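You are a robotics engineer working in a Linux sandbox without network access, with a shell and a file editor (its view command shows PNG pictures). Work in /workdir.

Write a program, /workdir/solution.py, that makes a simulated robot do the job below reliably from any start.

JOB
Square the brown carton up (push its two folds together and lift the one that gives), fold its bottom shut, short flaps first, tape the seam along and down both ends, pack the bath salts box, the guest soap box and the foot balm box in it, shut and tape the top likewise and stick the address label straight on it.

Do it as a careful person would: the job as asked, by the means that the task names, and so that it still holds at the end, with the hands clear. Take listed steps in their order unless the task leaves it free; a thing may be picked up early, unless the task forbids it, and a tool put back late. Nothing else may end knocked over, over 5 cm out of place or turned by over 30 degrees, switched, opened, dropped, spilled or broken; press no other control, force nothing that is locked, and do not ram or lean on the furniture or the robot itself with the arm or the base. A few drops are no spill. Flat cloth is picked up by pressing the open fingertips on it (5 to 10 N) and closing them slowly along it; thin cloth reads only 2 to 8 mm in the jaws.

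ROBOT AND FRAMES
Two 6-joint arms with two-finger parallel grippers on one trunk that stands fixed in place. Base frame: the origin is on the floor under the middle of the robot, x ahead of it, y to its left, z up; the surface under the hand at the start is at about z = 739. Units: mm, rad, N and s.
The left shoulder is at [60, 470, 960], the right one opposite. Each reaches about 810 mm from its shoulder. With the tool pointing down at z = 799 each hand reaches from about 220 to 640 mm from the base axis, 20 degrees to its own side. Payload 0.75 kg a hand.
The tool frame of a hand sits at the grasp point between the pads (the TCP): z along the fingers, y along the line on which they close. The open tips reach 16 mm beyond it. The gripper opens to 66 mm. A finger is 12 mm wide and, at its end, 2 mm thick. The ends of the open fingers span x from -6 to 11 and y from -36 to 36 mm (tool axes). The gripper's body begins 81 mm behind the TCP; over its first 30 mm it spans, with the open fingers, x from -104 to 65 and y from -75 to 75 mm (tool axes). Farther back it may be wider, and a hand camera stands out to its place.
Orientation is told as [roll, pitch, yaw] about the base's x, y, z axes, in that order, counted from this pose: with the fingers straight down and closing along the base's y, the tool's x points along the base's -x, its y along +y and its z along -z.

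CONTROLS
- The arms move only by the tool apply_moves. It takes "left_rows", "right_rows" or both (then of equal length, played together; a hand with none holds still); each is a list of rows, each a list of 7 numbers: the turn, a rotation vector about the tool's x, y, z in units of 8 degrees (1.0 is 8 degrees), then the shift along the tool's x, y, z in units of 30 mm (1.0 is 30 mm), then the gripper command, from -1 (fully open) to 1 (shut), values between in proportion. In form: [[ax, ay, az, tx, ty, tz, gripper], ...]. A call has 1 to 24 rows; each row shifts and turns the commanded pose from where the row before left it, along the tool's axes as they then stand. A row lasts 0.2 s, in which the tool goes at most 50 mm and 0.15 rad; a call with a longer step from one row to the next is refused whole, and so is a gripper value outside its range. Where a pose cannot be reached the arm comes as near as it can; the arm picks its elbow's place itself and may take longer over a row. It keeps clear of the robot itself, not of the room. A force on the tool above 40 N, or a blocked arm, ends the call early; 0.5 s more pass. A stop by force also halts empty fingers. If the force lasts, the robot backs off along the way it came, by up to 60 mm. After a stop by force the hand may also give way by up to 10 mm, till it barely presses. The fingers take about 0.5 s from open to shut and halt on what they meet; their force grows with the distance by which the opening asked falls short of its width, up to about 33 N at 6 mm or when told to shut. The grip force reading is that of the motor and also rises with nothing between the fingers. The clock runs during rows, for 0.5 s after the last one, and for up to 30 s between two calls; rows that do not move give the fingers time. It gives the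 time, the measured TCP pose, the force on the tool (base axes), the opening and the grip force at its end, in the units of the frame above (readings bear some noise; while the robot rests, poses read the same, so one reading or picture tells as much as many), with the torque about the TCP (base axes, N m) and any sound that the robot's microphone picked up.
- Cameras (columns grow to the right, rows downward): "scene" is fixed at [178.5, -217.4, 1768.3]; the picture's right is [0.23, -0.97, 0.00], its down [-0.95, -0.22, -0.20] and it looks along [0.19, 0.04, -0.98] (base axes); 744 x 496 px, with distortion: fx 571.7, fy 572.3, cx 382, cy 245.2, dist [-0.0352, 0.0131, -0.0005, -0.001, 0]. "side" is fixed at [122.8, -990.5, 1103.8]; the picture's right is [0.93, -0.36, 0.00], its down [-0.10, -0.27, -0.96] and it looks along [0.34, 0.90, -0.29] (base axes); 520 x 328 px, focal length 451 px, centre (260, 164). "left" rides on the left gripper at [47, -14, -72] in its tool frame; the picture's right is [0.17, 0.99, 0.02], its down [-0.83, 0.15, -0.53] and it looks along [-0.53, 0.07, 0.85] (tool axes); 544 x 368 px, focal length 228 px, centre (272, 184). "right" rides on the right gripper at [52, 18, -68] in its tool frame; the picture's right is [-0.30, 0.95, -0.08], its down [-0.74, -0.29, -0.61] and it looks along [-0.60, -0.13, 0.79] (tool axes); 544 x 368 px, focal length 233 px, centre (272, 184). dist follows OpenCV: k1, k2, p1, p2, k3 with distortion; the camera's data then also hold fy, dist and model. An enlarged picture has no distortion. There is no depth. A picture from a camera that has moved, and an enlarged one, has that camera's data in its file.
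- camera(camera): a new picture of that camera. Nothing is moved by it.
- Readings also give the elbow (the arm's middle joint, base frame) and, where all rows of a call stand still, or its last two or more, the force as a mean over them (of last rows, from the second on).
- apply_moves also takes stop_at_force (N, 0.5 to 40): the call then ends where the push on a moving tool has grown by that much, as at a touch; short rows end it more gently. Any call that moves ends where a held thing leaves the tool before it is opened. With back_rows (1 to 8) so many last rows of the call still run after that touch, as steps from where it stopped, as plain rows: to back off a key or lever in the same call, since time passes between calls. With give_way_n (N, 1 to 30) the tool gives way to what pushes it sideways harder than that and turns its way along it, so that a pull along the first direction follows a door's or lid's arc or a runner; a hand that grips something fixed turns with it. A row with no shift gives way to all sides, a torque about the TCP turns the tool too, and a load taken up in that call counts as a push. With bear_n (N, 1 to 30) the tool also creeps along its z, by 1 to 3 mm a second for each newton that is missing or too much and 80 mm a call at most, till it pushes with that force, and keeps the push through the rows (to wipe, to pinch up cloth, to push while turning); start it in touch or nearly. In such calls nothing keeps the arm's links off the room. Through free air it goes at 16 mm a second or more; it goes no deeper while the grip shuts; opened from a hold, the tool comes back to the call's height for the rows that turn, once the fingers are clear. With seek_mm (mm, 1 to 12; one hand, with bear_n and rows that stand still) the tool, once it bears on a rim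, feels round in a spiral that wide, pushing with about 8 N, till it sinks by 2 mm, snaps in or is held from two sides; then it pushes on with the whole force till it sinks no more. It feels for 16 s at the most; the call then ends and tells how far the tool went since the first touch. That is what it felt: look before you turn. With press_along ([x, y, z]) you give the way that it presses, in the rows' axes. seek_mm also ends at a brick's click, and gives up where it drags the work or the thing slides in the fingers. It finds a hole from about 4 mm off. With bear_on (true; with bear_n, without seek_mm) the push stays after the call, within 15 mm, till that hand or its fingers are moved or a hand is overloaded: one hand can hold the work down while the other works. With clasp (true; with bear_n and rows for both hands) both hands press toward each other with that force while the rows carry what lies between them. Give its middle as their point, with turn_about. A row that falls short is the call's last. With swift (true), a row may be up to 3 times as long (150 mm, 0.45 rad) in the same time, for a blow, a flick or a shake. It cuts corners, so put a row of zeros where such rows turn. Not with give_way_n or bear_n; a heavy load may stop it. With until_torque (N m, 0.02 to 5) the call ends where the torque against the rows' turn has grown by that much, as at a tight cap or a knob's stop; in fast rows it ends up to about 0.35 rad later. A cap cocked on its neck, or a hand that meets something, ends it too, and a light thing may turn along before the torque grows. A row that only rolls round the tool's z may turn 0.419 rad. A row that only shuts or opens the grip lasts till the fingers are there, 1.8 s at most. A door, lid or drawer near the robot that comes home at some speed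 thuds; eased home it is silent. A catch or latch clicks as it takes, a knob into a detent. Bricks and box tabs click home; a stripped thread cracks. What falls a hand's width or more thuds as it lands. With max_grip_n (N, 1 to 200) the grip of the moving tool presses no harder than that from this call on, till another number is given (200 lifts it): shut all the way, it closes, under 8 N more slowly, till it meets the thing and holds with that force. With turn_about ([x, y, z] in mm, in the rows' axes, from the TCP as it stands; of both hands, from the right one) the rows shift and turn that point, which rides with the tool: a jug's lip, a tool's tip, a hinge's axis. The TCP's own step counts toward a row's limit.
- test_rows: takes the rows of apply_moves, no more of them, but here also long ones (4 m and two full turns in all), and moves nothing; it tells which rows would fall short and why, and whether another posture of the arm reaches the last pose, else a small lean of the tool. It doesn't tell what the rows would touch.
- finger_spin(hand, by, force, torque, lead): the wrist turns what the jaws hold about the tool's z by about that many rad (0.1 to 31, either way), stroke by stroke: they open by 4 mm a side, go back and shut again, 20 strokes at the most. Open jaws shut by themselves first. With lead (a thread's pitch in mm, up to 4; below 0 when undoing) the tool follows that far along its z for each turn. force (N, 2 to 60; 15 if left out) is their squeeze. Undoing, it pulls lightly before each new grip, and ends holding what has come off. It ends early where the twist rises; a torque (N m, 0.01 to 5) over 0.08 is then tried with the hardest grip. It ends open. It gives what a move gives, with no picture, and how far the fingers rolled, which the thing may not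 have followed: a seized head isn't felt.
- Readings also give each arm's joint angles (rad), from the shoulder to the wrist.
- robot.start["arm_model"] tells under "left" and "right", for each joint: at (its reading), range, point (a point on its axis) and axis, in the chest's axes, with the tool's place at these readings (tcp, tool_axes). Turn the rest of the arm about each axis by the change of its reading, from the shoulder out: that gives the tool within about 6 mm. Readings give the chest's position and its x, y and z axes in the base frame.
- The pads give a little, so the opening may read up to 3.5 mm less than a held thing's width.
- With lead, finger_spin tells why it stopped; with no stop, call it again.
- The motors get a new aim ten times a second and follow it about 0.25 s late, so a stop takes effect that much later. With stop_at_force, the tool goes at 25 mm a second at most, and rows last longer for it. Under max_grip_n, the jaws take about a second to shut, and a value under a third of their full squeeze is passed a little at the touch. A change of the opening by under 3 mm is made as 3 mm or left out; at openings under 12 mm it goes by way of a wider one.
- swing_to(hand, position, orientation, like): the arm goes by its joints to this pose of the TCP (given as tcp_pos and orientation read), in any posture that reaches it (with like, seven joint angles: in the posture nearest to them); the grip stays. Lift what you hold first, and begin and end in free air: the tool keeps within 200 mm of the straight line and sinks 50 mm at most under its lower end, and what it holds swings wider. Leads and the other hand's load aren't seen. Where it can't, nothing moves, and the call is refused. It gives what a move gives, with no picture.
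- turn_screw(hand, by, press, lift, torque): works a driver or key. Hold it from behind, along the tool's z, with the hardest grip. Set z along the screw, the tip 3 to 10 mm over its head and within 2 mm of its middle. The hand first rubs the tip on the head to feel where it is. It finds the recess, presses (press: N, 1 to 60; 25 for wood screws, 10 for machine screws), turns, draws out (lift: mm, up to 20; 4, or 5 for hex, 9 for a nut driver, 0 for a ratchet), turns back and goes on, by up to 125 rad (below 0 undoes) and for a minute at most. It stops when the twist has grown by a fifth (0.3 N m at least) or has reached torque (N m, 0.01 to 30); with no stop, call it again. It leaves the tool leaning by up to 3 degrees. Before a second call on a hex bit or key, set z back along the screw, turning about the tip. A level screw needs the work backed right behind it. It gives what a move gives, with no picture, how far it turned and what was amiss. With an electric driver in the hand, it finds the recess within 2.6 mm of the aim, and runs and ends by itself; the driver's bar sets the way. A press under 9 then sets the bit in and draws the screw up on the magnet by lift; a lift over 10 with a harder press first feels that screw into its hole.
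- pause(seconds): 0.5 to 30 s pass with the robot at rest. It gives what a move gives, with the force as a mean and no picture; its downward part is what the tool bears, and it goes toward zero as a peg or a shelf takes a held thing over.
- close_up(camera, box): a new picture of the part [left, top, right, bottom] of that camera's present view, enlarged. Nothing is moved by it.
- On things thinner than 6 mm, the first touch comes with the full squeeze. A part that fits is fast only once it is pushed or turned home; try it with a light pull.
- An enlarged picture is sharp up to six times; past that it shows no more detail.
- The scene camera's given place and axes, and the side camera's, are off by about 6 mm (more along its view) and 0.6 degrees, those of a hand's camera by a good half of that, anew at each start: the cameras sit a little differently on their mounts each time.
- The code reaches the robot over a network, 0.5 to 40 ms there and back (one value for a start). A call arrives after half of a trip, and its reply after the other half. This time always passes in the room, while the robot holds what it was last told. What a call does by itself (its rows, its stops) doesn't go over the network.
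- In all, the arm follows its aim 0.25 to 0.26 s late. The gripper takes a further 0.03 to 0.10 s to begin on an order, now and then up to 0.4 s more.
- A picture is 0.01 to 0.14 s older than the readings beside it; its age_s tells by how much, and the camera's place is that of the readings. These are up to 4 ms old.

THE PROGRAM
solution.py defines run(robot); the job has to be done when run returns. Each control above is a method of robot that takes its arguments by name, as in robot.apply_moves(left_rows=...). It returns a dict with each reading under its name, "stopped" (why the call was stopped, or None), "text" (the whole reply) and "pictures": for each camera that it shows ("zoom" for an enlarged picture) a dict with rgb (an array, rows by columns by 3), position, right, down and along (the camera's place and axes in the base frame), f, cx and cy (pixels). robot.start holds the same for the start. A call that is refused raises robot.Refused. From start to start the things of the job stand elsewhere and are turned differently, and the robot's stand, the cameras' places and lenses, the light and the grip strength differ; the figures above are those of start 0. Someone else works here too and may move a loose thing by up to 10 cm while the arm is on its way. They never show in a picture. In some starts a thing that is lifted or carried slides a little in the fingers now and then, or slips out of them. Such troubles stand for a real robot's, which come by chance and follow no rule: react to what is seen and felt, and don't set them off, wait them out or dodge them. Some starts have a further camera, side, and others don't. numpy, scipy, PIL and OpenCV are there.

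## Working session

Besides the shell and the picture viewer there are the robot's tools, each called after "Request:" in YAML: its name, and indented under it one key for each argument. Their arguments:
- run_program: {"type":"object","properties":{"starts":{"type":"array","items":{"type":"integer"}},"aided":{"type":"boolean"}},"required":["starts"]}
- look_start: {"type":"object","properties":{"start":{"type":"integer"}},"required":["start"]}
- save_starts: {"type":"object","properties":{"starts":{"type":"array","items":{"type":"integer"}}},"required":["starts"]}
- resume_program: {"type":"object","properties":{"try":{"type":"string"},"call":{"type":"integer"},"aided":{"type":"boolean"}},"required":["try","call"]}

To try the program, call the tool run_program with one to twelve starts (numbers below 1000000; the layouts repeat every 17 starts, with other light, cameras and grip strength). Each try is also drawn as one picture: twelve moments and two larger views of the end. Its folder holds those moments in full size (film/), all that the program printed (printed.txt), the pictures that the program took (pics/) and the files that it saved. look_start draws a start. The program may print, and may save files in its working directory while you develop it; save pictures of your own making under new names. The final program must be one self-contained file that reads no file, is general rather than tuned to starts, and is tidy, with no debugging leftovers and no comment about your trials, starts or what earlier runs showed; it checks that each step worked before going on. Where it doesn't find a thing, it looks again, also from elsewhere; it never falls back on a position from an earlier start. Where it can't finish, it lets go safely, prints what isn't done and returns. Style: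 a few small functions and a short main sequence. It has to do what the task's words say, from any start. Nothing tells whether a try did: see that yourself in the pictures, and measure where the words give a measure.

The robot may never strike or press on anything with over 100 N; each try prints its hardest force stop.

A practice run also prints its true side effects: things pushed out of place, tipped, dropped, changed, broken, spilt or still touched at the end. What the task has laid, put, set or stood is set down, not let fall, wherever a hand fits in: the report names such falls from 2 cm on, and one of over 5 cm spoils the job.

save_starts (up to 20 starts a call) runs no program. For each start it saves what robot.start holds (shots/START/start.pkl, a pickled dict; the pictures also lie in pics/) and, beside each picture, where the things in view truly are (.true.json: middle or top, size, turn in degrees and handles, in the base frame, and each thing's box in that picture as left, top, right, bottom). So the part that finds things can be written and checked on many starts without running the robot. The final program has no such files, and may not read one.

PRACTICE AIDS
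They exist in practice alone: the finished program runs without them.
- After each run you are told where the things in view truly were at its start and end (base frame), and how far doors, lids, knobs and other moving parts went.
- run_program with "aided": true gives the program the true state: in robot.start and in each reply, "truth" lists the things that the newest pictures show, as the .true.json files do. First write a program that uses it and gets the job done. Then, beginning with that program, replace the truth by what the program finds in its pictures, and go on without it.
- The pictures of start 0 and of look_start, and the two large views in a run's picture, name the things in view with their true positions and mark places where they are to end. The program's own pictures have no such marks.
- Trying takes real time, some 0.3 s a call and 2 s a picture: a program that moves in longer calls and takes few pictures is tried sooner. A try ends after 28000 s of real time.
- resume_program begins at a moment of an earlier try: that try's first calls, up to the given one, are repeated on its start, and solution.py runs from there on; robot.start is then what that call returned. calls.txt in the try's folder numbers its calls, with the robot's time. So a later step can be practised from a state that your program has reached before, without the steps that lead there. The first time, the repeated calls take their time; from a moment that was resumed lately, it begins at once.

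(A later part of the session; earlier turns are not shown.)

```bash
cd /workdir && cat src/c1_sight.py src/c2_carton.py src/c3_find.py src/d_calibrate.py
```

```text
# ---------------------------------------------------------------- pictures

TABLE = 738


class View:
    """A picture with its pinhole camera, its colours balanced on the green of the table."""

    def __init__(self, picture, gain=None):
        rgb, self.f = picture["rgb"], picture["f"]
        self.centre = np.array([picture["cx"], picture["cy"]]) - 0.5
        axes = np.column_stack([picture[k] for k in ("right", "down", "along")])
        self.pose = np.array(picture["position"], float), Rotation.from_matrix(axes).as_matrix()
        if "dist" in picture:
            K = np.array([[self.f, 0, self.centre[0]], [0, self.f, self.centre[1]], [0, 0, 1]])
            rgb = cv2.undistort(rgb, K * [1, picture["fy"] / self.f, 1], np.array(picture["dist"]), None, K)
        rgb = cv2.GaussianBlur(rgb.astype(np.float32), (0, 0), 0.8) / 255
        self.gain = self.balance(rgb) if gain is None else gain
        self.rgb = (rgb * self.gain).astype(np.float32)
        self.hue, self.vivid, self.bright = cv2.split(cv2.cvtColor(self.rgb, cv2.COLOR_RGB2HSV))

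    def pixels(self, points, pose=None):
        eye, axes = pose or self.pose
        d = (points - eye) @ axes
        return self.centre + self.f * d[..., :2] / np.maximum(d[..., 2:], 1)

    def points(self, pixels, height):
        """Where the rays through pixels meet a level plane."""
        d = (np.asarray(pixels) - self.centre) / self.f @ self.pose[1].T[:2] + self.pose[1][:, 2]
        return self.pose[0] + d * (height - self.pose[0][2]) / d[..., 2:]

    def mask(self, colour):
        hue, spread, least, most, bright = colour
        return ((np.abs(wrap(self.hue - hue)) <= spread) & (self.vivid >= least) & (self.vivid <= most)
                & (self.bright > bright))

    def balance(self, rgb):
        """The gains that give the table, the greenest large area before the robot, its usual colour."""
        ground = self.points(np.indices(rgb.shape[1::-1]).T, TABLE)
        rgb = rgb[(np.abs(ground[..., :2] - [480, -70]) < [160, 500]).all(-1)]
        rgb = rgb[rgb[:, 1] > 0.45 * np.percentile(rgb[:, 1], 85)]
        redness = rgb[:, 0] / rgb[:, 1]
        return np.array([0.41, 0.5, 0.46]) / np.median(rgb[np.abs(redness - np.percentile(redness, 12)) < 0.07], axis=0)


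def largest(mask):
    labels, count = ndimage.label(mask)
    return labels == 1 + np.argmax(np.bincount(labels.ravel(), minlength=2)[1:])


def sample(image, pixels):
    uv = np.asarray(pixels, np.float32)
    values = cv2.remap(np.asarray(image, np.float32), uv.reshape(len(uv), -1, 2), None, cv2.INTER_LINEAR)
    return values.reshape(uv.shape[:-1] + image.shape[2:])


def depths(blocks, eye, points):
    """How far beyond each point its ray from the eye first meets a block."""
    if not blocks:
        return np.full(len(points), np.inf)
    c, R, h = (np.array(v) for v in zip(*blocks))
    start, way = np.einsum("bi,bij->bj", eye - c, R), np.einsum("pi,bij->pbj", points - eye, R) + 1e-9
    near, far = ((s * np.sign(way) * h - start) / way for s in (-1, 1))
    t = np.where((near.max(-1) < far.min(-1)) & (near.max(-1) > 0), near.max(-1), np.inf).min(-1)
    return (t - 1) * np.linalg.norm(points - eye, axis=1)


def rims(blocks, eye, step):
    """Points along the blocks' outlines: the block's number, then place, tangent and outward way in its axes."""
    rows = []
    for b, (c, R, h) in enumerate(blocks):
        e = R.T @ (eye - c)
        for i, j, k in (0, 1, 2), (1, 2, 0), (2, 0, 1):
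            n = int(2 * h[i] / step)
            for sj, sk in (1, 1), (1, -1), (-1, 1), (-1, -1):
                if (sj * e[j] > h[j]) != (sk * e[k] > h[k]):
                    along, out = np.eye(3)[i], sj * np.eye(3)[j] + sk * np.eye(3)[k]
                    rows += [np.r_[b, h * (out + along * ((2 * m + 1) / n - 1)), along, out] for m in range(n)]
    return np.array(rows)


def placed(blocks, number, local):
    c, R = (np.array(v)[number] for v in list(zip(*blocks))[:2])
    return c + np.einsum("pij,pj->pi", R, local)


def edges(view, pose, blocks, inside, reach, inner, step):
    """Seek a thing's edges across its expected outline, up to reach mm off it."""
    rim, eye = rims(blocks, pose[0], step), pose[0]
    number, local = rim[:, 0].astype(int), rim[:, 1:4]
    points = placed(blocks, number, local)
    out = np.cross(placed(blocks, number, local + rim[:, 4:7]) - points, points - eye)
    out *= (np.sign((out * (placed(blocks, number, local + rim[:, 7:]) - points)).sum(1)) / np.linalg.norm(out, axis=1))[:, None]
    behind = np.minimum(*(depths(blocks, eye, points + d * out) for d in (2, 7)))
    at = view.pixels(points, pose)
    keep = ((behind > (12 if inner else 1e6)) & (depths(view.hiding, eye, points) > 0)
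            & (at > 3).all(1) & (at < np.array(view.hue.shape[::-1]) - 4).all(1) & ((points - eye) @ pose[1][:, 2] > 30))
    if keep.sum() < 3:
        return None
    at, across, free = at[keep], view.pixels((points + out)[keep], pose) - at[keep], np.isinf(behind[keep])
    scale = np.linalg.norm(across, axis=1)
    across /= scale[:, None]
    half = int(reach * np.median(scale)) + 7
    line = at[:, None] + np.arange(-half, half + 1)[:, None] * across[:, None]
    tone = sum(np.log(sample(view.rgb, line + d * across[:, None, ::-1] * [1, -1]) + 0.05) for d in (-1.5, 0, 1.5)) / 3
    own, lit = sample(inside, line), sample(view.bright, line) > 0.02
    change = np.linalg.norm(np.exp(tone[:, 2:]) - np.exp(tone[:, :-2]), axis=2)
    before, here, after = change[:, 2:-4], change[:, 3:-3], change[:, 4:-2]
    good = ((here > before) & (here >= after) & (here > 0.015) & (own[:, :-8] + own[:, 1:-7] > 0.9) & lit[:, 8:]
            & ((own[:, 8:] + own[:, 7:-1] < 1.1) | ~free[:, None]))
    offset = np.arange(4 - half, half - 3) + 0.5 * (before - after) / np.minimum(before - 2 * here + after, -1e-9)
    best = np.argsort(-here * good, axis=1)[:, :3]
    found = np.take_along_axis(np.where(good, offset, 1e3), best, axis=1) + (at * across).sum(1)[:, None]
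    return number[keep], local[keep], across / scale[:, None], found / scale[:, None]


def misses(view, pose, blocks, match):
    """How many mm each point of an outline lies off the nearest edge that was seen for it."""
    number, local, across, found = match
    off = (view.pixels(placed(blocks, number, local), pose) * across).sum(1)[:, None] - found
    return np.take_along_axis(off, np.abs(off).argmin(1)[:, None], axis=1)[:, 0]


def softened(miss, scale):
    """A miss that counts ever less, the less likely it is to be the right edge."""
    return miss / np.hypot(miss, scale)


def fit(scenery, guess, doubt, reaches, inner=False, step=6, also=lambda x: []):
    """Adjust a model's numbers till its outline lies on the edges seen.

    scenery(numbers) lists (view, camera pose, blocks, mask of the thing's colour). Gives the numbers
    and, for each view, the share of the outline that was found."""
    x = guess = np.array(guess, float)
    for reach in reaches:
        matches = [edges(*sight, reach, inner, step) for sight in scenery(x)]

        def errors(y):
            return [np.zeros(0) if m is None else misses(*sight[:3], m) for sight, m in zip(scenery(y), matches)]

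        def costs(y):
            return np.r_[softened(np.concatenate(errors(y)), reach / 2), (y - guess) / doubt, also(y)]

        x = optimize.least_squares(costs, x, x_scale=doubt, ftol=1e-5, max_nfev=30).x
    return x, np.array([(np.abs(e) < 2).sum() / max(len(e), 20) for e in errors(x)])


class Eyes:
    """Takes pictures and knows how far the cameras sit off their given places."""

    def __init__(self, arms):
        self.arms, self.whole = arms, None
        self.gain, self.mount = {}, {camera: np.zeros(6) for camera in HANDS + ("scene",)}

    def look(self, camera="scene", points=None):
        """A picture; from the scene camera, the part of it that holds the points."""
        arms = self.arms
        if points is None:
            picture = arms.call("camera", camera=camera)["pictures"][camera]
        else:
            at, size = self.whole.pixels(points), np.array(self.whole.hue.shape[::-1])
            low = np.clip(at.min(0), 0, size - 60)
            box = np.r_[low, np.clip(at.max(0), low + 60, size)]
            picture = arms.call("close_up", camera=camera, box=[int(v) for v in box])["pictures"]["zoom"]
        view = View(picture, self.gain.get(camera))
        view.camera, view.given, self.gain[camera] = camera, view.pose, view.gain
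        if camera in HANDS:
            view.joints, view.tool = arms.joints(camera) - arms.offsets[camera], arms.reading(camera)
        view.hiding = [b for h in HANDS for b in hand_blocks(h, arms.pose(h), arms.width(h))[:8 if h == camera else None]]
        view.pose = corrected(view, self.mount[camera], arms.offsets.get(camera))
        if camera == "scene" and points is None:
            self.whole = view
        return view

    def around(self, point, radius):
        return self.look("scene", point + radius * np.array([heading(a) for a in range(0, 360, 30)]))


def corrected(view, mount, offsets):
    eye, axes = view.given
    pose = eye + axes @ mount[:3], axes @ turn(mount[3:], 1)
    return nudged(view.camera, pose, view.joints, offsets) if view.camera in HANDS else pose


# ---------------------------------------------------------------- the carton

LONG, WIDE, CARD, FLAP = 220, 150, 3.6, 76.5
HALF_HEIGHT = 50.6, 46.7
BROWN = 38, 28, 0.16, 0.62, 0.12


class Carton(collections.namedtuple("Carton", "middle axes corner flaps", defaults=[90, (0,) * 8])):
    """The axes run along the front wall, to the back and toward the first four flaps.
    Walls and flaps go in the order front, right, back, left."""

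    @property
    def yaw(self):
        return bearing(self.axes[:, 0])

    def at(self, *place):
        return self.middle + self.axes @ place

    def blocks(self):
        blocks, side = [], about_z(self.corner) @ X
        for i, (along, at) in enumerate(((X, -side * WIDE), (side, X * LONG), (-X, side * WIDE), (-side, -X * LONG))):
            R = self.axes @ np.array([[along[0], -along[1], 0], [along[1], along[0], 0], Z])
            c = self.at(*at / 2) - R[:, 1] * CARD / 2
            half, height = (LONG, WIDE)[i % 2] / 2, HALF_HEIGHT[i % 2]
            blocks.append((c, R, np.array([half, CARD / 2, height])))
            for end, angle in (1, self.flaps[i]), (-1, self.flaps[i + 4]):
                F = R @ np.array([X, [0, cos(angle), end * sin(angle)], [0, -end * sin(angle), cos(angle)]])
                blocks.append((c + end * (height * R[:, 2] + FLAP / 2 * F[:, 2]), F,
                               np.array([half - CARD, CARD / 2, FLAP / 2])))
        return blocks


def lying(x, y, table, yaw, corner=2):
    """The carton on its front wall, whose middle is at x, y."""
    ex = heading(yaw)
    middle = np.array([x, y, table + CARD]) + WIDE / 2 * (cos(corner) * ex + sin(corner) * Z)
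    return Carton(middle, np.column_stack([ex, Z, np.cross(ex, Z)]), corner)


# ---------------------------------------------------------------- finding the things

def patches(view, mask, height, smooth=3):
    """The patches of a mask as rectangles on a level plane, the largest first: middle, length, width, yaw, fill."""
    mask = cv2.morphologyEx(mask.astype(np.uint8), cv2.MORPH_OPEN, np.ones((smooth, smooth)))
    found = []
    for contour in cv2.findContours(mask, cv2.RETR_EXTERNAL, cv2.CHAIN_APPROX_SIMPLE)[0]:
        ground = view.points(contour[:, 0], height)[:, :2].astype(np.float32)
        middle, (a, b), yaw = cv2.minAreaRect(ground)
        if a * b > 150 and 150 < middle[0] < 1000 and abs(middle[1]) < 900:
            found.append((np.r_[middle, height], max(a, b), min(a, b), yaw + 90 * (b > a), cv2.contourArea(ground) / (a * b)))
    return sorted(found, key=lambda p: -p[1] * p[2] * p[4])


def flat_mask(view):
    return view.mask(BROWN[:4] + (0.33,))


def find_flat(view, table):
    """x, y and yaw of the flat carton's lower long wall."""
    for middle, length, width, yaw, fill in patches(view, flat_mask(view), table + 8, 5):
        if abs(length - 370) < 30 and abs(width - 252) < 30 and fill > 0.6:
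            def slot(a):
                return sample(view.bright, view.pixels(middle + np.mgrid[-42:-29, -110:111:44, :1].T[0, [0, 5]] @ about_z(a).T)).min(1).sum()
            yaw = wrap(min(yaw, yaw + 180, key=slot))
            x, seen = fit(lambda x: [(view, view.pose, lying(*x[:2], table, x[2]).blocks(), flat_mask(view))],
                          np.r_[(middle - 75 * heading(yaw))[:2], yaw], [20, 20, 5], (12, 6))
            return x


BOXES = {"guest soap": ((66, 26, 0.25, 1, 0.25), (80, 52, 30)),
         "bath salts": ((268, 35, 0.22, 1, 0.1), (110, 52, 40)),
         "foot balm": ((181, 22, 0.32, 1, 0.2), (75, 40, 36))}
RED, AMBER, WHITE, GREEN = (0, 17, 0.5, 1, 0.12), (35, 16, 0.6, 1, 0.12), (0, 180, 0, 0.2, 0), (150, 35, 0.09, 0.36, 0.2)


def filled(view, mask, gap_mm):
    """A mask with the gaps up to some width and the holes in it closed."""
    size = int(gap_mm * view.f / (view.pose[0][2] - TABLE)) | 1
    return ndimage.binary_fill_holes(cv2.morphologyEx(mask.astype(np.uint8), cv2.MORPH_CLOSE,
                                                      cv2.getStructuringElement(cv2.MORPH_ELLIPSE, (size, size))))


def pale(view):
    """Where the picture shows white paper."""
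    blue = view.rgb[..., 2]
    small = cv2.resize(blue, None, fx=1 / 8, fy=1 / 8, interpolation=cv2.INTER_AREA)
    size = min(int(25 * view.f / (view.pose[0][2] - TABLE)), 41)
    return (view.vivid < 0.3) & (blue > 1.18 * cv2.resize(ndimage.percentile_filter(small, 55, size), blue.shape[::-1]))


def find_box(view, name, floor):
    """A box as a block whose x runs along its top: by the white field in its colour or, on another face, by that alone."""
    colour, size = BOXES[name]
    rated = []
    for middle, length, width, yaw, fill in patches(view, filled(view, pale(view), 6), floor + size[2], 5):
        if 0.74 < length / size[0] < 1.16 and 0.6 < width / size[1] < 1.2 and fill > 0.75:
            near = view.pixels(middle + np.mgrid[-1:1:41j, -1:1:41j, :1].T[0] * [length / 2 + 12, width / 2 + 12, 0] @ about_z(yaw).T)
            votes = {other: sample(view.mask(BOXES[other][0]), near).mean() for other in BOXES}
            rated.append((2 * votes[name] - sum(votes.values()), middle, yaw, size))
    for middle, length, width, yaw, fill in patches(view, filled(view, view.mask(colour) & (view.vivid > 0.4), 6), floor + 30, 5):
        for sides in np.array(size)[[[0, 1, 2], [0, 2, 1]]]:
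            slant = np.abs(about_z(yaw).T @ unit(view.pose[0] - middle)) * sides[2]
            off = norm([length, width] - sides[:2] - slant[:2])
            rated.append((0.03 - off / 700 - (fill < 0.75), middle, yaw, sides))
    vote, middle, yaw, sides = max(rated, key=lambda r: r[0], default=(0,) * 4)
    return (np.r_[middle[:2], floor + sides[2] / 2], about_z(yaw), np.array(sides) / 2) if vote > 0.01 else None


def disc(pose, middle, radius, low, high, count):
    return [block(pose[0] + pose[1] @ middle, pose[1] @ about_z(180 * i / count),
                  *(np.array([radius, radius * np.tan(np.pi / 2 / count), 0]) * s + z * Z for s, z in ((-1, low), (1, high))))
            for i in range(count)]


ROLL, ROLLER = np.array([38, 9, 0]), np.array([142, -51, 0])


def gun_blocks(pose):
    return ([block(*pose, [-153, -29, -14], [-26, -6, 14]), block(*pose, [80, -63, -29], [154, -5, 29])]
            + disc(pose, ROLL, 53, -29, 29, 4))


def find_gun(view, table):
    """The pose of the tape gun as it lies on its side: x runs from the handle to the roller."""
    mask = view.mask(RED)
    hubs = [p for p in patches(view, mask, table + 53) if abs(p[1] - 74) < 14 and abs(p[2] - 74) < 20]
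    handles = [p for p in patches(view, mask, table + 29) if 70 < p[1] < 160 and 18 < p[2] < 55]
    for hub, handle in itertools.product(hubs, handles):
        def pose(x):
            return np.r_[x[:2], table + 29], about_z(x[2])

        yaw = handle[3] + 180 * (heading(handle[3]) @ (hub[0] - handle[0]) < 0)
        x, seen = fit(lambda x: [(view, view.pose, gun_blocks(pose(x))[:1] + disc(pose(x), ROLL, 37, 23, 25, 9), mask)],
                      [*(hub[0] - about_z(yaw) @ ROLL)[:2], yaw], [20, 20, 10], (12, 5), step=4)
        if seen[0] > 0.45:
            return pose(x)


def label_block(pose):
    return block(*pose, [-57, -38, -0.2], [57, 38, 0.2])


def find_label(view, height):
    """The pose of the address label at a height: x runs along it, away from the robot."""
    mask = filled(view, pale(view), 5)
    for middle, length, width, yaw, fill in patches(view, mask, height, 5):
        if abs(length - 114) < 14 and abs(width - 76) < 12 and fill > 0.8:
            x, seen = fit(lambda x: [(view, view.pose, [label_block((np.r_[x[:2], height], about_z(x[2])))], mask)],
                          [*middle[:2], yaw], [10, 10, 5], (6, 3), step=3)
            return np.r_[x[:2], height], about_z(wrap(x[2], 180))


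def find_leaflet(view, table):
    """The standing leaflet as blocks: its foot is the nearest long line with table before it and white behind."""
    green, white, rated = view.mask(GREEN), view.mask(WHITE[:4] + (0.5,)) & ~view.mask(GREEN), []
    for yaw in range(-36, 37, 3):
        grid = np.mgrid[480:900:4, -900:500:10, table:table + 1].T[0] @ about_z(yaw).T
        before, behind = (sample(m, view.pixels(grid + d * heading(yaw))) for m, d in ((green, -8), (white, 8)))
        score = ndimage.uniform_filter1d(before * behind, 42, axis=0, mode="constant") - np.arange(grid.shape[1]) / 400
        rated.append((score.max(), grid.reshape(-1, 3)[score.argmax()], about_z(yaw)))
    score, *foot = max(rated, key=lambda r: r[0])
    return [block(*foot, [d, -215, 0], [193 - d, 215, 2.76 * (d + 32)]) for d in (0, 32, 64) if score > 0.2]


def find_table(view, table):
    """The outline of the part of the table that lies before the robot."""
    grid = np.mgrid[150:800:4, -720:520:4, table:table + 1].T[0]
    green = ndimage.binary_opening(sample(view.mask(GREEN), view.pixels(grid)) > 0.5, iterations=2)
    return cv2.convexHull(grid[largest(green)][:, :2].astype(np.float32))


# ---------------------------------------------------------------- calibration

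PARK = {"left": tips_at([300, 640, 1020], DOWN), "right": tips_at([290, -740, 1020], DOWN)}


def viewpoints(hand, camera, target, q, count=8):
    """Postures, as unlike as possible, in which a hand's camera looks at a point; each near the one before."""
    options = []
    for toward, tilt, roll, distance in itertools.product(range(0, 360, 45), (10, 45, 75), range(0, 360, 45), (280, 400, 540)):
        R = leaning(heading(toward), tilt, roll)
        gaze = R @ camera[1] @ unit([0, -0.25, 1])
        pose = target - distance * gaze - R @ camera[0], R
        if gaze[2] < -0.55 and pose[0][2] < 1150:
            option, room = best_posture(hand, [pose])
            span = corners(hand_blocks(hand, pose)[:12]) if room > 12 and abs(option[3]) < 100 else None
            if span is not None and span[:, 2].min() > 880 and 130 < span[:, 0].min() and span[:, 0].max() < 570:
                options.append(option)
    chosen = [q]
    for _ in range(count):
        chosen.append(max(options, key=lambda o: min(norm((o - c) * [3, 3, 3, 1, 1, 0.7]) for c in chosen)))
    for i in range(1, count):
        chosen[i:] = sorted(chosen[i:], key=lambda o: norm(o - chosen[i - 1]))
    return chosen[1:]


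def fingertip_gauge(views):
    """Makes a function that tells by how many pixels a camera's mount would misplace the open fingertips."""
    view, gauges = views[0], []
    dark = ndimage.binary_opening(np.max([v.bright for v in views], axis=0) < 0.45, iterations=1)
    labels = ndimage.label(dark[:230])[0]
    for side in 1, -1:
        tip, root, other = (view.tool[0] + np.array(p) * [1, side, 1] @ view.tool[1].T
                            for p in ([[-3, 33.5, 16], [9.4, 33.5, 16]], [0, 38, 0], [0, -38, 0]))
        near = np.argwhere(labels)[:, ::-1]
        finger = np.argwhere(labels == labels[tuple(near[np.argmin(((near - view.pixels(root)) ** 2).sum(1))][::-1])])
        ways = np.array([heading(bearing(view.pixels(other) - view.pixels(root)) + side * a)[:2] for a in (0, 30, 55)])
        gauges.append((tip, ways, (finger[:, ::-1] @ ways.T).max(0) + 0.7))
    return lambda mount: np.concatenate([(view.pixels(tip, corrected(view, mount, 0)) @ ways.T).max(0) - seen
                                         for tip, ways, seen in gauges])


def calibrate(arms, eyes, views, flat):
    """Find the joints' offsets, the cameras' places and the table's height from views of the flat carton."""
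    masks = [flat_mask(view) for view in views]
    parts = {"scene": slice(4, 10), "left": slice(10, 22), "right": slice(22, 34)}

    def scenery(x):
        blocks = lying(*x[:4]).blocks()
        return [(v, corrected(v, *np.split(x[parts[v.camera]], [6])), blocks, m) for v, m in zip(views, masks)]

    gauges = {h: fingertip_gauge([v for v in views if v.camera == h]) for h in HANDS}

    def fingertips(x):
        return 15 * softened(np.concatenate([gauges[h](x[parts[h]][:6]) for h in HANDS]), 15)

    hand = [3, 3, 4, 0.35, 0.35, 0.35, 1, 1, 1, 2, 2, 4]
    x, seen = fit(scenery, np.r_[flat[:2], TABLE, flat[2], np.zeros(30)], [30, 30, 10, 3, 5, 5, 10, 0.6, 0.6, 0.6] + 2 * hand,
                  (70, 35, 15, 6, 3), step=14, also=fingertips)
    if np.median(seen) < 0.6:
        raise Failed("the cameras do not agree on where the carton lies")
    for camera, part in parts.items():
        eyes.mount[camera] = x[part][:6]
    for hand in HANDS:
        arms.offsets[hand] = x[parts[hand]][6:]
    return x[[0, 1, 3]], x[2]
```

```bash
cd /workdir && cat src/e_cell.py src/f_boxes.py src/g_square.py
```

```text
# ---------------------------------------------------------------- the robot at its table

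def best(options, margins, enough, what):
    """The first option whose margins (mm or degrees) are all enough, else the one with the widest."""
    widest, choice = -np.inf, None
    for option in options:
        least = np.inf
        for margin in margins(option):
            least = min(least, margin)
            if least <= widest:
                break
        if least > widest:
            widest, choice = least, option
        if widest >= enough:
            break
    if widest < -5:
        raise Failed(f"there is no room to {what}")
    return choice


class Cell(Arms):
    """The arms, their eyes and what has been seen."""

    def __init__(self, robot):
        super().__init__(robot)
        self.eyes, self.table, self.outline = Eyes(self), TABLE, None
        self.flat = self.carton = self.gun = self.label = self.workplace = None
        self.solids = {"trunk": TRUNK}

    def obstacles(self, *but):
        return [b for name, blocks in self.solids.items() if name not in but for b in blocks]

    def on_table(self, point):
        return cv2.pointPolygonTest(self.outline, (float(point[0]), float(point[1])), True)

    def margins(self, hand, path, obstacles, width=66):
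        """The room that a hand has on a path: in its joints, to the obstacles and over the table."""
        yield best_posture(hand, path)[1] + 5
        for pose in path:
            blocks = hand_blocks(hand, pose, width)
            yield min(gap(blocks, obstacles), min(c[2] - np.abs(R[2]) @ h for c, R, h in blocks[8:]) - self.table + 5)

    def park(self, *hands):
        self.reach(**{h: PARK[h] for h in hands or HANDS})

    def seek(self, what, finder, near, radius):
        """Look for a thing; failing that, again with the arms out of the way, then with the hands' cameras."""
        found = finder(self.eyes.around(near, radius))
        if found is None:
            self.park()
            found = finder(self.eyes.look())
        for hand, y in ("left", 300), ("left", 50), ("right", -250), ("right", -550):
            if found is None:
                self.reach(**{hand: tips_at([330, y, 1080], DOWN)})
                found = finder(self.eyes.look(hand))
                self.park(hand)
        if found is None:
            raise Failed(f"the {what} is not to be seen")
        return found

    def see_box(self, name):
        self.solids[name] = [self.seek(name + " box", lambda v: find_box(v, name, self.table), self.solids[name][0][0], 200)]
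        return self.solids[name][0]

    def see_gun(self, near, radius):
        self.gun = self.seek("tape gun", lambda v: find_gun(v, self.table), near, radius)
        self.solids["gun"] = gun_blocks(self.gun)

    def see_label(self, near, radius):
        self.label = self.seek("address label", lambda v: find_label(v, self.table + 75), near, radius)
        self.solids["feeder"] = [block(*self.label, [-33, -60, -75], [85, 60, 0]), label_block(self.label)]


def survey(cell):
    """Calibrate arms and cameras on the flat carton, then find everything else."""
    cameras = {h: (R.T @ (eye - p), R.T @ axes) for h in HANDS
               for (p, R), (eye, axes) in [(cell.pose(h), View(cell.robot.start["pictures"][h], 1).pose)]}
    cell.park()
    whole = cell.eyes.look()
    flat = cell.seek("flat carton", lambda v: find_flat(v, TABLE), np.array([450, -230, TABLE]), 380)
    middle = lying(*flat[:2], TABLE, flat[2]).middle
    views = [cell.eyes.around(middle, 250)]
    for hand in HANDS:
        for q in viewpoints(hand, cameras[hand], middle, cell.joints(hand)):
            cell.reach(**{hand: forward(hand, q)}, height=980)
            views.append(cell.eyes.look(hand))
        cell.park(hand)
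    cell.flat, cell.table = calibrate(cell, cell.eyes, views, flat)
    whole.pose = corrected(whole, cell.eyes.mount["scene"], None)
    cell.outline, cell.solids["leaflet"] = find_table(whole, cell.table), find_leaflet(whole, cell.table)
    cell.see_gun(np.array([520, -520, cell.table]), 360)
    cell.see_label(np.array([560, 120, cell.table]), 300)
    for name in BOXES:
        cell.solids[name] = [cell.seek(name + " box", lambda v: find_box(v, name, cell.table), np.array([450, 130, cell.table]), 320)]


# ---------------------------------------------------------------- moving the boxes

BOX_GRIP = 8


def box_grasp(box, tilt, roll, side=0):
    """Fingers across a box, leaning along it by tilt and sideways by side."""
    middle, R, half = box
    return tips_at(middle + (half[2] - 20) * Z, turn(R[:, 0], side) @ leaning(R[:, 0], tilt, roll))


def carried(pose, old, new):
    """Where a pose gets to that rides along with a thing."""
    R = new[1] @ old[1].T
    return new[0] + R @ (pose[0] - old[0]), R @ pose[1]


def grasps(box):
    return [box_grasp(box, tilt, roll, side) for side in (0, 10, -10, 18, -18) for tilt in (0, 15, -15, 30, -30) for roll in (0, 180)]


def pick_box(cell, hand, name, plan):
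    """Lift a box. plan(box) gives the hand's path, from the grasp on; the path that was used is returned."""
    box = cell.see_box(name)
    for _ in range(5):
        path = plan(box)
        above = shifted(path[0], 70 * Z)
        cell.reach(**{hand: [above, path[0]], hand + "_width": 66}, height=980)
        seen = find_box(cell.eyes.look(hand), name, cell.table)
        if seen is None or norm(seen[0] - box[0]) > 15:
            cell.park(hand)
            box, before = cell.see_box(name), box
            if seen is not None or norm(box[0] - before[0]) > 4:
                continue
            cell.reach(**{hand: [above, path[0]]}, height=980)
            seen = before
        turned = about_z(wrap(bearing(seen[1][:, 0]) - bearing(box[1][:, 0]), 180)) @ box[1]
        grasp = carried(path[0], box, (seen[0], turned))
        cell.arrive(**{hand: shifted(grasp, 32 * Z)})
        cell.arrive(**{hand: grasp}, speed=80)
        cell.jaws(force=BOX_GRIP, rest=5, **{hand: 0})
        cell.shift(**{hand: 110 * Z})
        if cell.width(hand) > 1.5 * box[2][1]:
            cell.solids[name] = []
            return path
        cell.jaws(**{hand: 66})
        cell.park(hand)
        box = cell.see_box(name)
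    raise Failed(f"the {name} box could not be picked up")


def lower_box(cell, hand, pose):
    """Set a held box down where the hand has this pose, and let go."""
    cell.arrive(**{hand: shifted(pose, 14 * Z)}, within=3)
    for _ in range(3):
        height = cell.pose(hand)[0][2]
        cell.shift(**{hand: -min(height - pose[0][2] + 5, 16) * Z}, speed=40)
        if cell.pose(hand)[0][2] < pose[0][2] + 1 or height - cell.pose(hand)[0][2] < 1:
            break
    cell.jaws(**{hand: 66})


def move_box(cell, name, spots, keep_clear, also=lambda spot: ()):
    """Carry a box with the left hand to the best of some places (x, y, yaw)."""
    others, chosen = cell.obstacles(name), {}

    def plan(box):
        def place_margins(spot):
            yield min(map(cell.on_table, corners([spot])))
            yield gap([spot], others + keep_clear) - 15
            yield from also(spot)
            yield from cell.margins("left", [shifted(carried(grasp, box, spot), h * Z) for h in (110, 0)], others)

        grasp = best(grasps(box), lambda g: cell.margins("left", [shifted(g, 110 * Z), g], others), 10, f"grasp the {name} box")
        chosen["spot"] = best(((np.array([x, y, box[0][2]]), about_z(yaw), box[2]) for x, y, yaw in spots),
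                              place_margins, 12, f"put the {name} box")
        return [grasp, carried(grasp, box, chosen["spot"])]

    place = pick_box(cell, "left", name, plan)[1]
    cell.reach([shifted(place, 110 * Z), place], height=900)
    lower_box(cell, "left", place)
    cell.shift(90 * Z)
    cell.solids[name] = [chosen["spot"]]


def clear_boxes(cell, needed):
    """Set aside the boxes that stand where room is needed."""
    spots = sorted(itertools.product(range(260, 600, 20), range(120, 460, 20), range(0, 360, 45)),
                   key=lambda s: np.hypot(s[0] - 380, s[1] - 300))
    for name in sorted(BOXES, key=lambda name: -cell.solids[name][0][0][1]):
        for _ in range(3):
            if gap(cell.solids[name], needed) < 15:
                move_box(cell, name, spots, needed)


# ---------------------------------------------------------------- squaring the carton up

def flat_frame(cell, flat):
    return np.array([*flat[:2], cell.table]), about_z(flat[2])


def pin_pose(frame, axes, inward=0, height=0):
    """Left fingertips on the strip by which the lower near flap sticks out from under the upper one."""
    return tips_at(frame[0] + frame[1] @ [-32, inward - 125, height], frame[1] @ axes)


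def pin_axes(cell, frame):
    """The room that the left hand has for that at best, and how it then leans."""
    def room(axes):
        pose = pin_pose(frame, axes)
        return min(gap(hand_blocks("left", pose, 0), TRUNK) - 12, *cell.margins("left", [pose], cell.obstacles(*BOXES), 0))

    leans = (turn(X, a) @ turn(Y, -b) @ DOWN for a, b in ((28, 30), (28, 18), (28, 38), (38, 24)))
    return max(((room(axes), axes) for axes in leans), key=lambda r: r[0])


def fold_pose(frame, angle, out=0):
    """Right fingers against the fold that gives, as it rises on its arc."""
    dx, dz, tilt = (np.interp(angle, [0, 45], v) for v in ([-20, 3], [5, -9], [8, 5]))
    place = [LONG / 2 + WIDE * cos(angle) + dx + out, -8, WIDE * sin(angle) + dz]
    return tips_at(frame[0] + frame[1] @ place, frame[1] @ leaning(-X, tilt))


def fingertip(hand, point):
    """Fingertips on a point, as upright as the arm's length allows."""
    return tips_at(point, leaning(outward(hand, point), np.interp(norm((point - SHOULDER[hand])[:2]), [520, 740], [0, 52])))


def squaring_sweep(cell, flat):
    return [b for corner in (2, 50) for b in lying(*flat[:2], cell.table, flat[2], corner).blocks()]


def squaring_spot(cell):
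    """Where the flat carton has to lie for both hands to get at it; where it is, if that will do."""
    fixed = cell.obstacles(*BOXES)

    def margins(flat):
        frame = flat_frame(cell, flat)
        yield cell.on_table(frame[0] + frame[1] @ [-25, -125, 0])
        yield gap([block(*frame, [-110, -127, 0], [260, 127, 14])], fixed) + 10 * (flat is cell.flat)
        yield pin_axes(cell, frame)[0]
        yield from cell.margins("right", [fold_pose(frame, 0, 34), fold_pose(frame, 50)], fixed)
        yield gap([block(*flat_frame(cell, f), [-110, -127, 0], [260, 127, 14]) for f in np.linspace(cell.flat, flat, 7)[1:]], fixed) + 6
        yield gap(hand_blocks("right", hook_pose(lying(*flat[:2], cell.table, flat[2], 20), 90, 60)), fixed)

    spots = sorted(map(np.array, itertools.product(range(390, 511, 10), range(-290, -40, 10), range(-130, -54, 5))),
                   key=lambda f: norm((f - cell.flat) * [1, 1, 4]))
    return best([cell.flat] + spots, margins, 10, "open the carton")


def see_lying(cell, angles, flat):
    """Find the carton again as it lies on its front wall, opened by about one of some angles."""
    view = cell.eyes.around(lying(*flat[:2], cell.table, flat[2], 45).middle, 290)
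    mask = view.mask(BROWN)
    x, seen = max((fit(lambda x: [(view, view.pose, lying(*x[:2], cell.table, *x[2:]).blocks(), mask)],
                       [*flat, angle], [30, 30, 8, 20 if angle > 2 else 0.1], (30, 12, 5)) for angle in angles),
                  key=lambda result: result[1][0])
    if seen[0] < 0.5:
        return None
    cell.flat, cell.carton = x[:3], lying(*x[:2], cell.table, *x[2:])
    return cell.carton


def drag(cell, frame, swivel, goal):
    """Turn the flat carton under the right fingertips about the left ones, then draw it along."""
    pivot, handle = (frame[0] + frame[1] @ p for p in ([-92, -40, 8], [105, 0, 12]))
    arc = [fingertip("right", pivot + about_z(a) @ (handle - pivot)) for a in np.linspace(0, swivel, 4)]
    paths = {"left": [fingertip("left", pivot)] * 4, "right": arc} if swivel else {"right": arc}
    cell.reach(**{h: [shifted(p[0], 40 * Z), *p] for h, p in paths.items()}, height=900, left_width=0, right_width=0)
    cell.arrive(**{h: shifted(p[0], 10 * Z) for h, p in paths.items()}, within=4)
    cell.move(**{h: [cell.leading(h, shifted(pose, 10 * Z)) for pose in p[:1] * 7 + p] for h, p in paths.items()}, speed=70, bear_n=6)
    cell.settle(**{h: p[-1] for h, p in paths.items()}, within=4, pressing=Z)
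    cell.shift(left=90 * Z * bool(swivel))
    cell.settle(right=fingertip("right", goal[0] + goal[1] @ [105, 0, 12]), within=3, pressing=Z, tries=9, rest=2, bear_n=6)
    cell.shift(right=70 * Z)


def slide_flat(cell):
    """Make room, and slide the flat carton to where it can be opened."""
    goal = squaring_spot(cell)
    for _ in range(9):
        frames, off = [flat_frame(cell, flat) for flat in np.linspace(cell.flat, goal, 5)], goal - cell.flat
        clear_boxes(cell, squaring_sweep(cell, goal) + hand_blocks("left", pin_pose(frames[-1], pin_axes(cell, frames[-1])[1]))
                    + [block(*f, [-120, -135, 0], [260, 135, 60]) for f in frames] + working_room(cell))
        if norm(off[:2]) < 7 and abs(off[2]) < 3.5:
            return
        share = min(1, 22 / abs(off[2]))
        drag(cell, frames[0], share * off[2] * (abs(off[2]) > 3), flat_frame(cell, cell.flat + share * off))
        if see_lying(cell, [2], cell.flat + share * off) is None:
            cell.flat = cell.seek("flat carton", lambda v: find_flat(v, cell.table), frames[-1][0], 380)
        cell.angles("dragged", goal, cell.flat)  # DEV
    raise Failed("the flat carton would not slide")


def pin_ledge(cell, axes):
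    """Press on the lower flap's edge; the height at which the fingertips come to rest tells whether they have hit it."""
    inward = 0.5
    for _ in range(8):
        before = cell.flat
        if see_lying(cell, [2], before) is None or norm(cell.flat - before) > 15:
            return False
        frame = flat_frame(cell, cell.flat)
        cell.move([pin_pose(frame, axes, inward, h) for h in (45, 14)], rest=1)
        cell.settle(pin_pose(frame, axes, inward), within=1.2, pressing=Z)
        cell.shift(-23 * Z, speed=30, rest=1)
        height = cell.tips("left")[2] - cell.table
        cell.say("probe", inward, frame[1].T @ (cell.tips("left") - frame[0]), cell.flat)  # DEV
        if 2.2 < height < 6.5:
            return True
        inward += 2.5 if height <= 2.2 else -2
        cell.shift(45 * Z, speed=60)
    return False


def lift_fold(cell):
    """Hold the carton on its left, push the right fold toward the left one and lift it."""
    for _ in range(4):
        slide_flat(cell)
        frame = flat_frame(cell, cell.flat)
        begin, axes = fold_pose(frame, 0, 34), pin_axes(cell, frame)[1]
        cell.reach([pin_pose(frame, axes, 15, 50), pin_pose(frame, axes)], [shifted(begin, 70 * Z), begin, fold_pose(frame, 55)],
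                   height=950, left_width=0, right_width=66)
        if pin_ledge(cell, axes):
            frame = flat_frame(cell, cell.flat)
            cell.arrive(right=shifted(begin, 8 * Z))
            if cell.move(right=[shifted(begin, -6 * Z), begin] + [fold_pose(frame, a) for a in (0, 15, 30, 45, 56)], speed=60, rest=30):
                cell.angles("held"); cell.show()  # DEV
                cell.move(right=[fold_pose(frame, a) for a in (45, 30)], speed=50)
            cell.shift(frame[1] @ [-20, -12, 70], frame[1] @ [40, 0, 70], speed=70)
        cell.park("left")
        if see_lying(cell, [2, 15, 30], cell.flat) is None:
            cell.flat = cell.seek("flat carton", lambda v: find_flat(v, cell.table), frame[0], 380)
        elif cell.carton.corner > 12:
            return
    raise Failed("the carton would not open")


def hook_pose(tube, roll, out=0):
    """Open fingers that slope down over and under the upper near flap of the lying tube."""
    edge = tube.at(WIDE / 2 * cos(tube.corner) - 25, WIDE / 2 * sin(tube.corner), HALF_HEIGHT[0] + FLAP)
    R = leaning(-tube.axes[:, 2], 45)
    depth = min(60, (WIDE * sin(tube.corner) - 14) / cos(45))
    return tips_at(edge + R @ [-27, 0, depth - out], R @ turn(Z, roll))


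def stand_up(cell, goal):
    """Take the tube by its upper near flap and bring it into a pose."""
    tube = cell.carton
    far_edge, tipping = tube.at(0, -WIDE / 2 * sin(tube.corner), -HALF_HEIGHT[0] - FLAP), turn(tube.axes[:, 0], -45)
    raised = carried(tube, (far_edge, np.eye(3)), (far_edge, tipping))

    def path(roll):
        hook = hook_pose(tube, roll)
        edge = tube.at(WIDE / 2 * cos(tube.corner) - 25, WIDE / 2 * sin(tube.corner) + CARD / 2, HALF_HEIGHT[0] + FLAP)
        pinch = far_edge + tipping @ (edge - far_edge) + hook[1][:, 2] * (hook[1][:, 2] @ (hook[0] - edge)), hook[1]
        return [hook_pose(tube, roll, 60), hook, pinch] + [carried(pinch, raised, shifted(between(raised, goal, t), lift * Z))
                                                           for t, lift in ((0, 105), (0.5, 65), (1, 0))]

    way = best(map(path, (90, -90)), lambda p: cell.margins("right", p, cell.obstacles()), 20, "stand the carton up")
    cell.reach(right=[shifted(way[0], 80 * Z + 20 * X)] + way, right_width=66)
    cell.arrive(right=way[0])
    cell.move(right=cell.leading("right", way[1]), speed=80)
    cell.angles("hooked"); cell.show("right")  # DEV
    cell.arrive(right=way[2], speed=80)
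    cell.jaws(right=0)
    cell.angles("pinched", cell.width("right"))  # DEV
    cell.arrive(right=way[3:], speed=120, within=3)
    cell.carton = goal


def push_square(cell):
    """Push the left fold on toward the right one, past square so that it stays square."""
    tube = cell.carton
    hinge = tube.at(WIDE / 2 * cos(tube.corner) - LONG / 2, WIDE / 2 * sin(tube.corner), 28)

    def push(angle, out=CARD):
        return tips_at(hinge + about_z(tube.yaw + angle) @ [-112, out, 0],
                       leaning(heading(tube.yaw + np.interp(angle, [20, 66, 160], [-10, 5, 30])), 80))

    path = [push(0, 10)] + [push(a) for a in np.linspace(tube.corner, 156, 9)]
    cell.say(best_posture("left", path))  # DEV
    cell.reach([shifted(path[0], -70 * heading(tube.yaw - 10))] + path, left_width=0)
    cell.move(path, speed=90, rest=30)
    cell.angles("over"); cell.show()  # DEV
    cell.move([push(a) for a in (140, 120, 100, 80)] + [push(80, 60)], speed=70)


def set_down(cell):
    """Stand the squared tube, which hangs by its back flap, at the workplace."""
    goal, (p, R) = standing(cell, *cell.workplace), cell.pose("right")
    axes = about_z(goal.yaw + 180 * (R[:, 1] @ goal.axes[:, 1] < 0)) @ DOWN
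    pose = goal.at(-25, (WIDE + CARD) / 2, p[2] - cell.carton.middle[2]), axes
    cell.arrive(right=shifted(pose, 25 * Z), within=4, speed=100)
    cell.move(right=cell.leading("right", shifted(pose, 2 * Z)), speed=50)
    cell.angles("down"); cell.show("right")  # DEV
    cell.jaws(right=66)
    cell.move(right=eased("right", shifted(pose, 70 * Z)))
    cell.carton = goal


def square_up(cell):
    lift_fold(cell)
    cell.angles("lifted", cell.flat, cell.carton.corner)  # DEV
    corner = cell.carton.corner
    back = np.array([445, -150, cell.table + 222])
    stand_up(cell, Carton(back - WIDE / 2 * heading(corner - 70), about_z(-70), corner))
    cell.angles("hanging")  # DEV
    push_square(cell)
    cell.park("left")
    set_down(cell)
```

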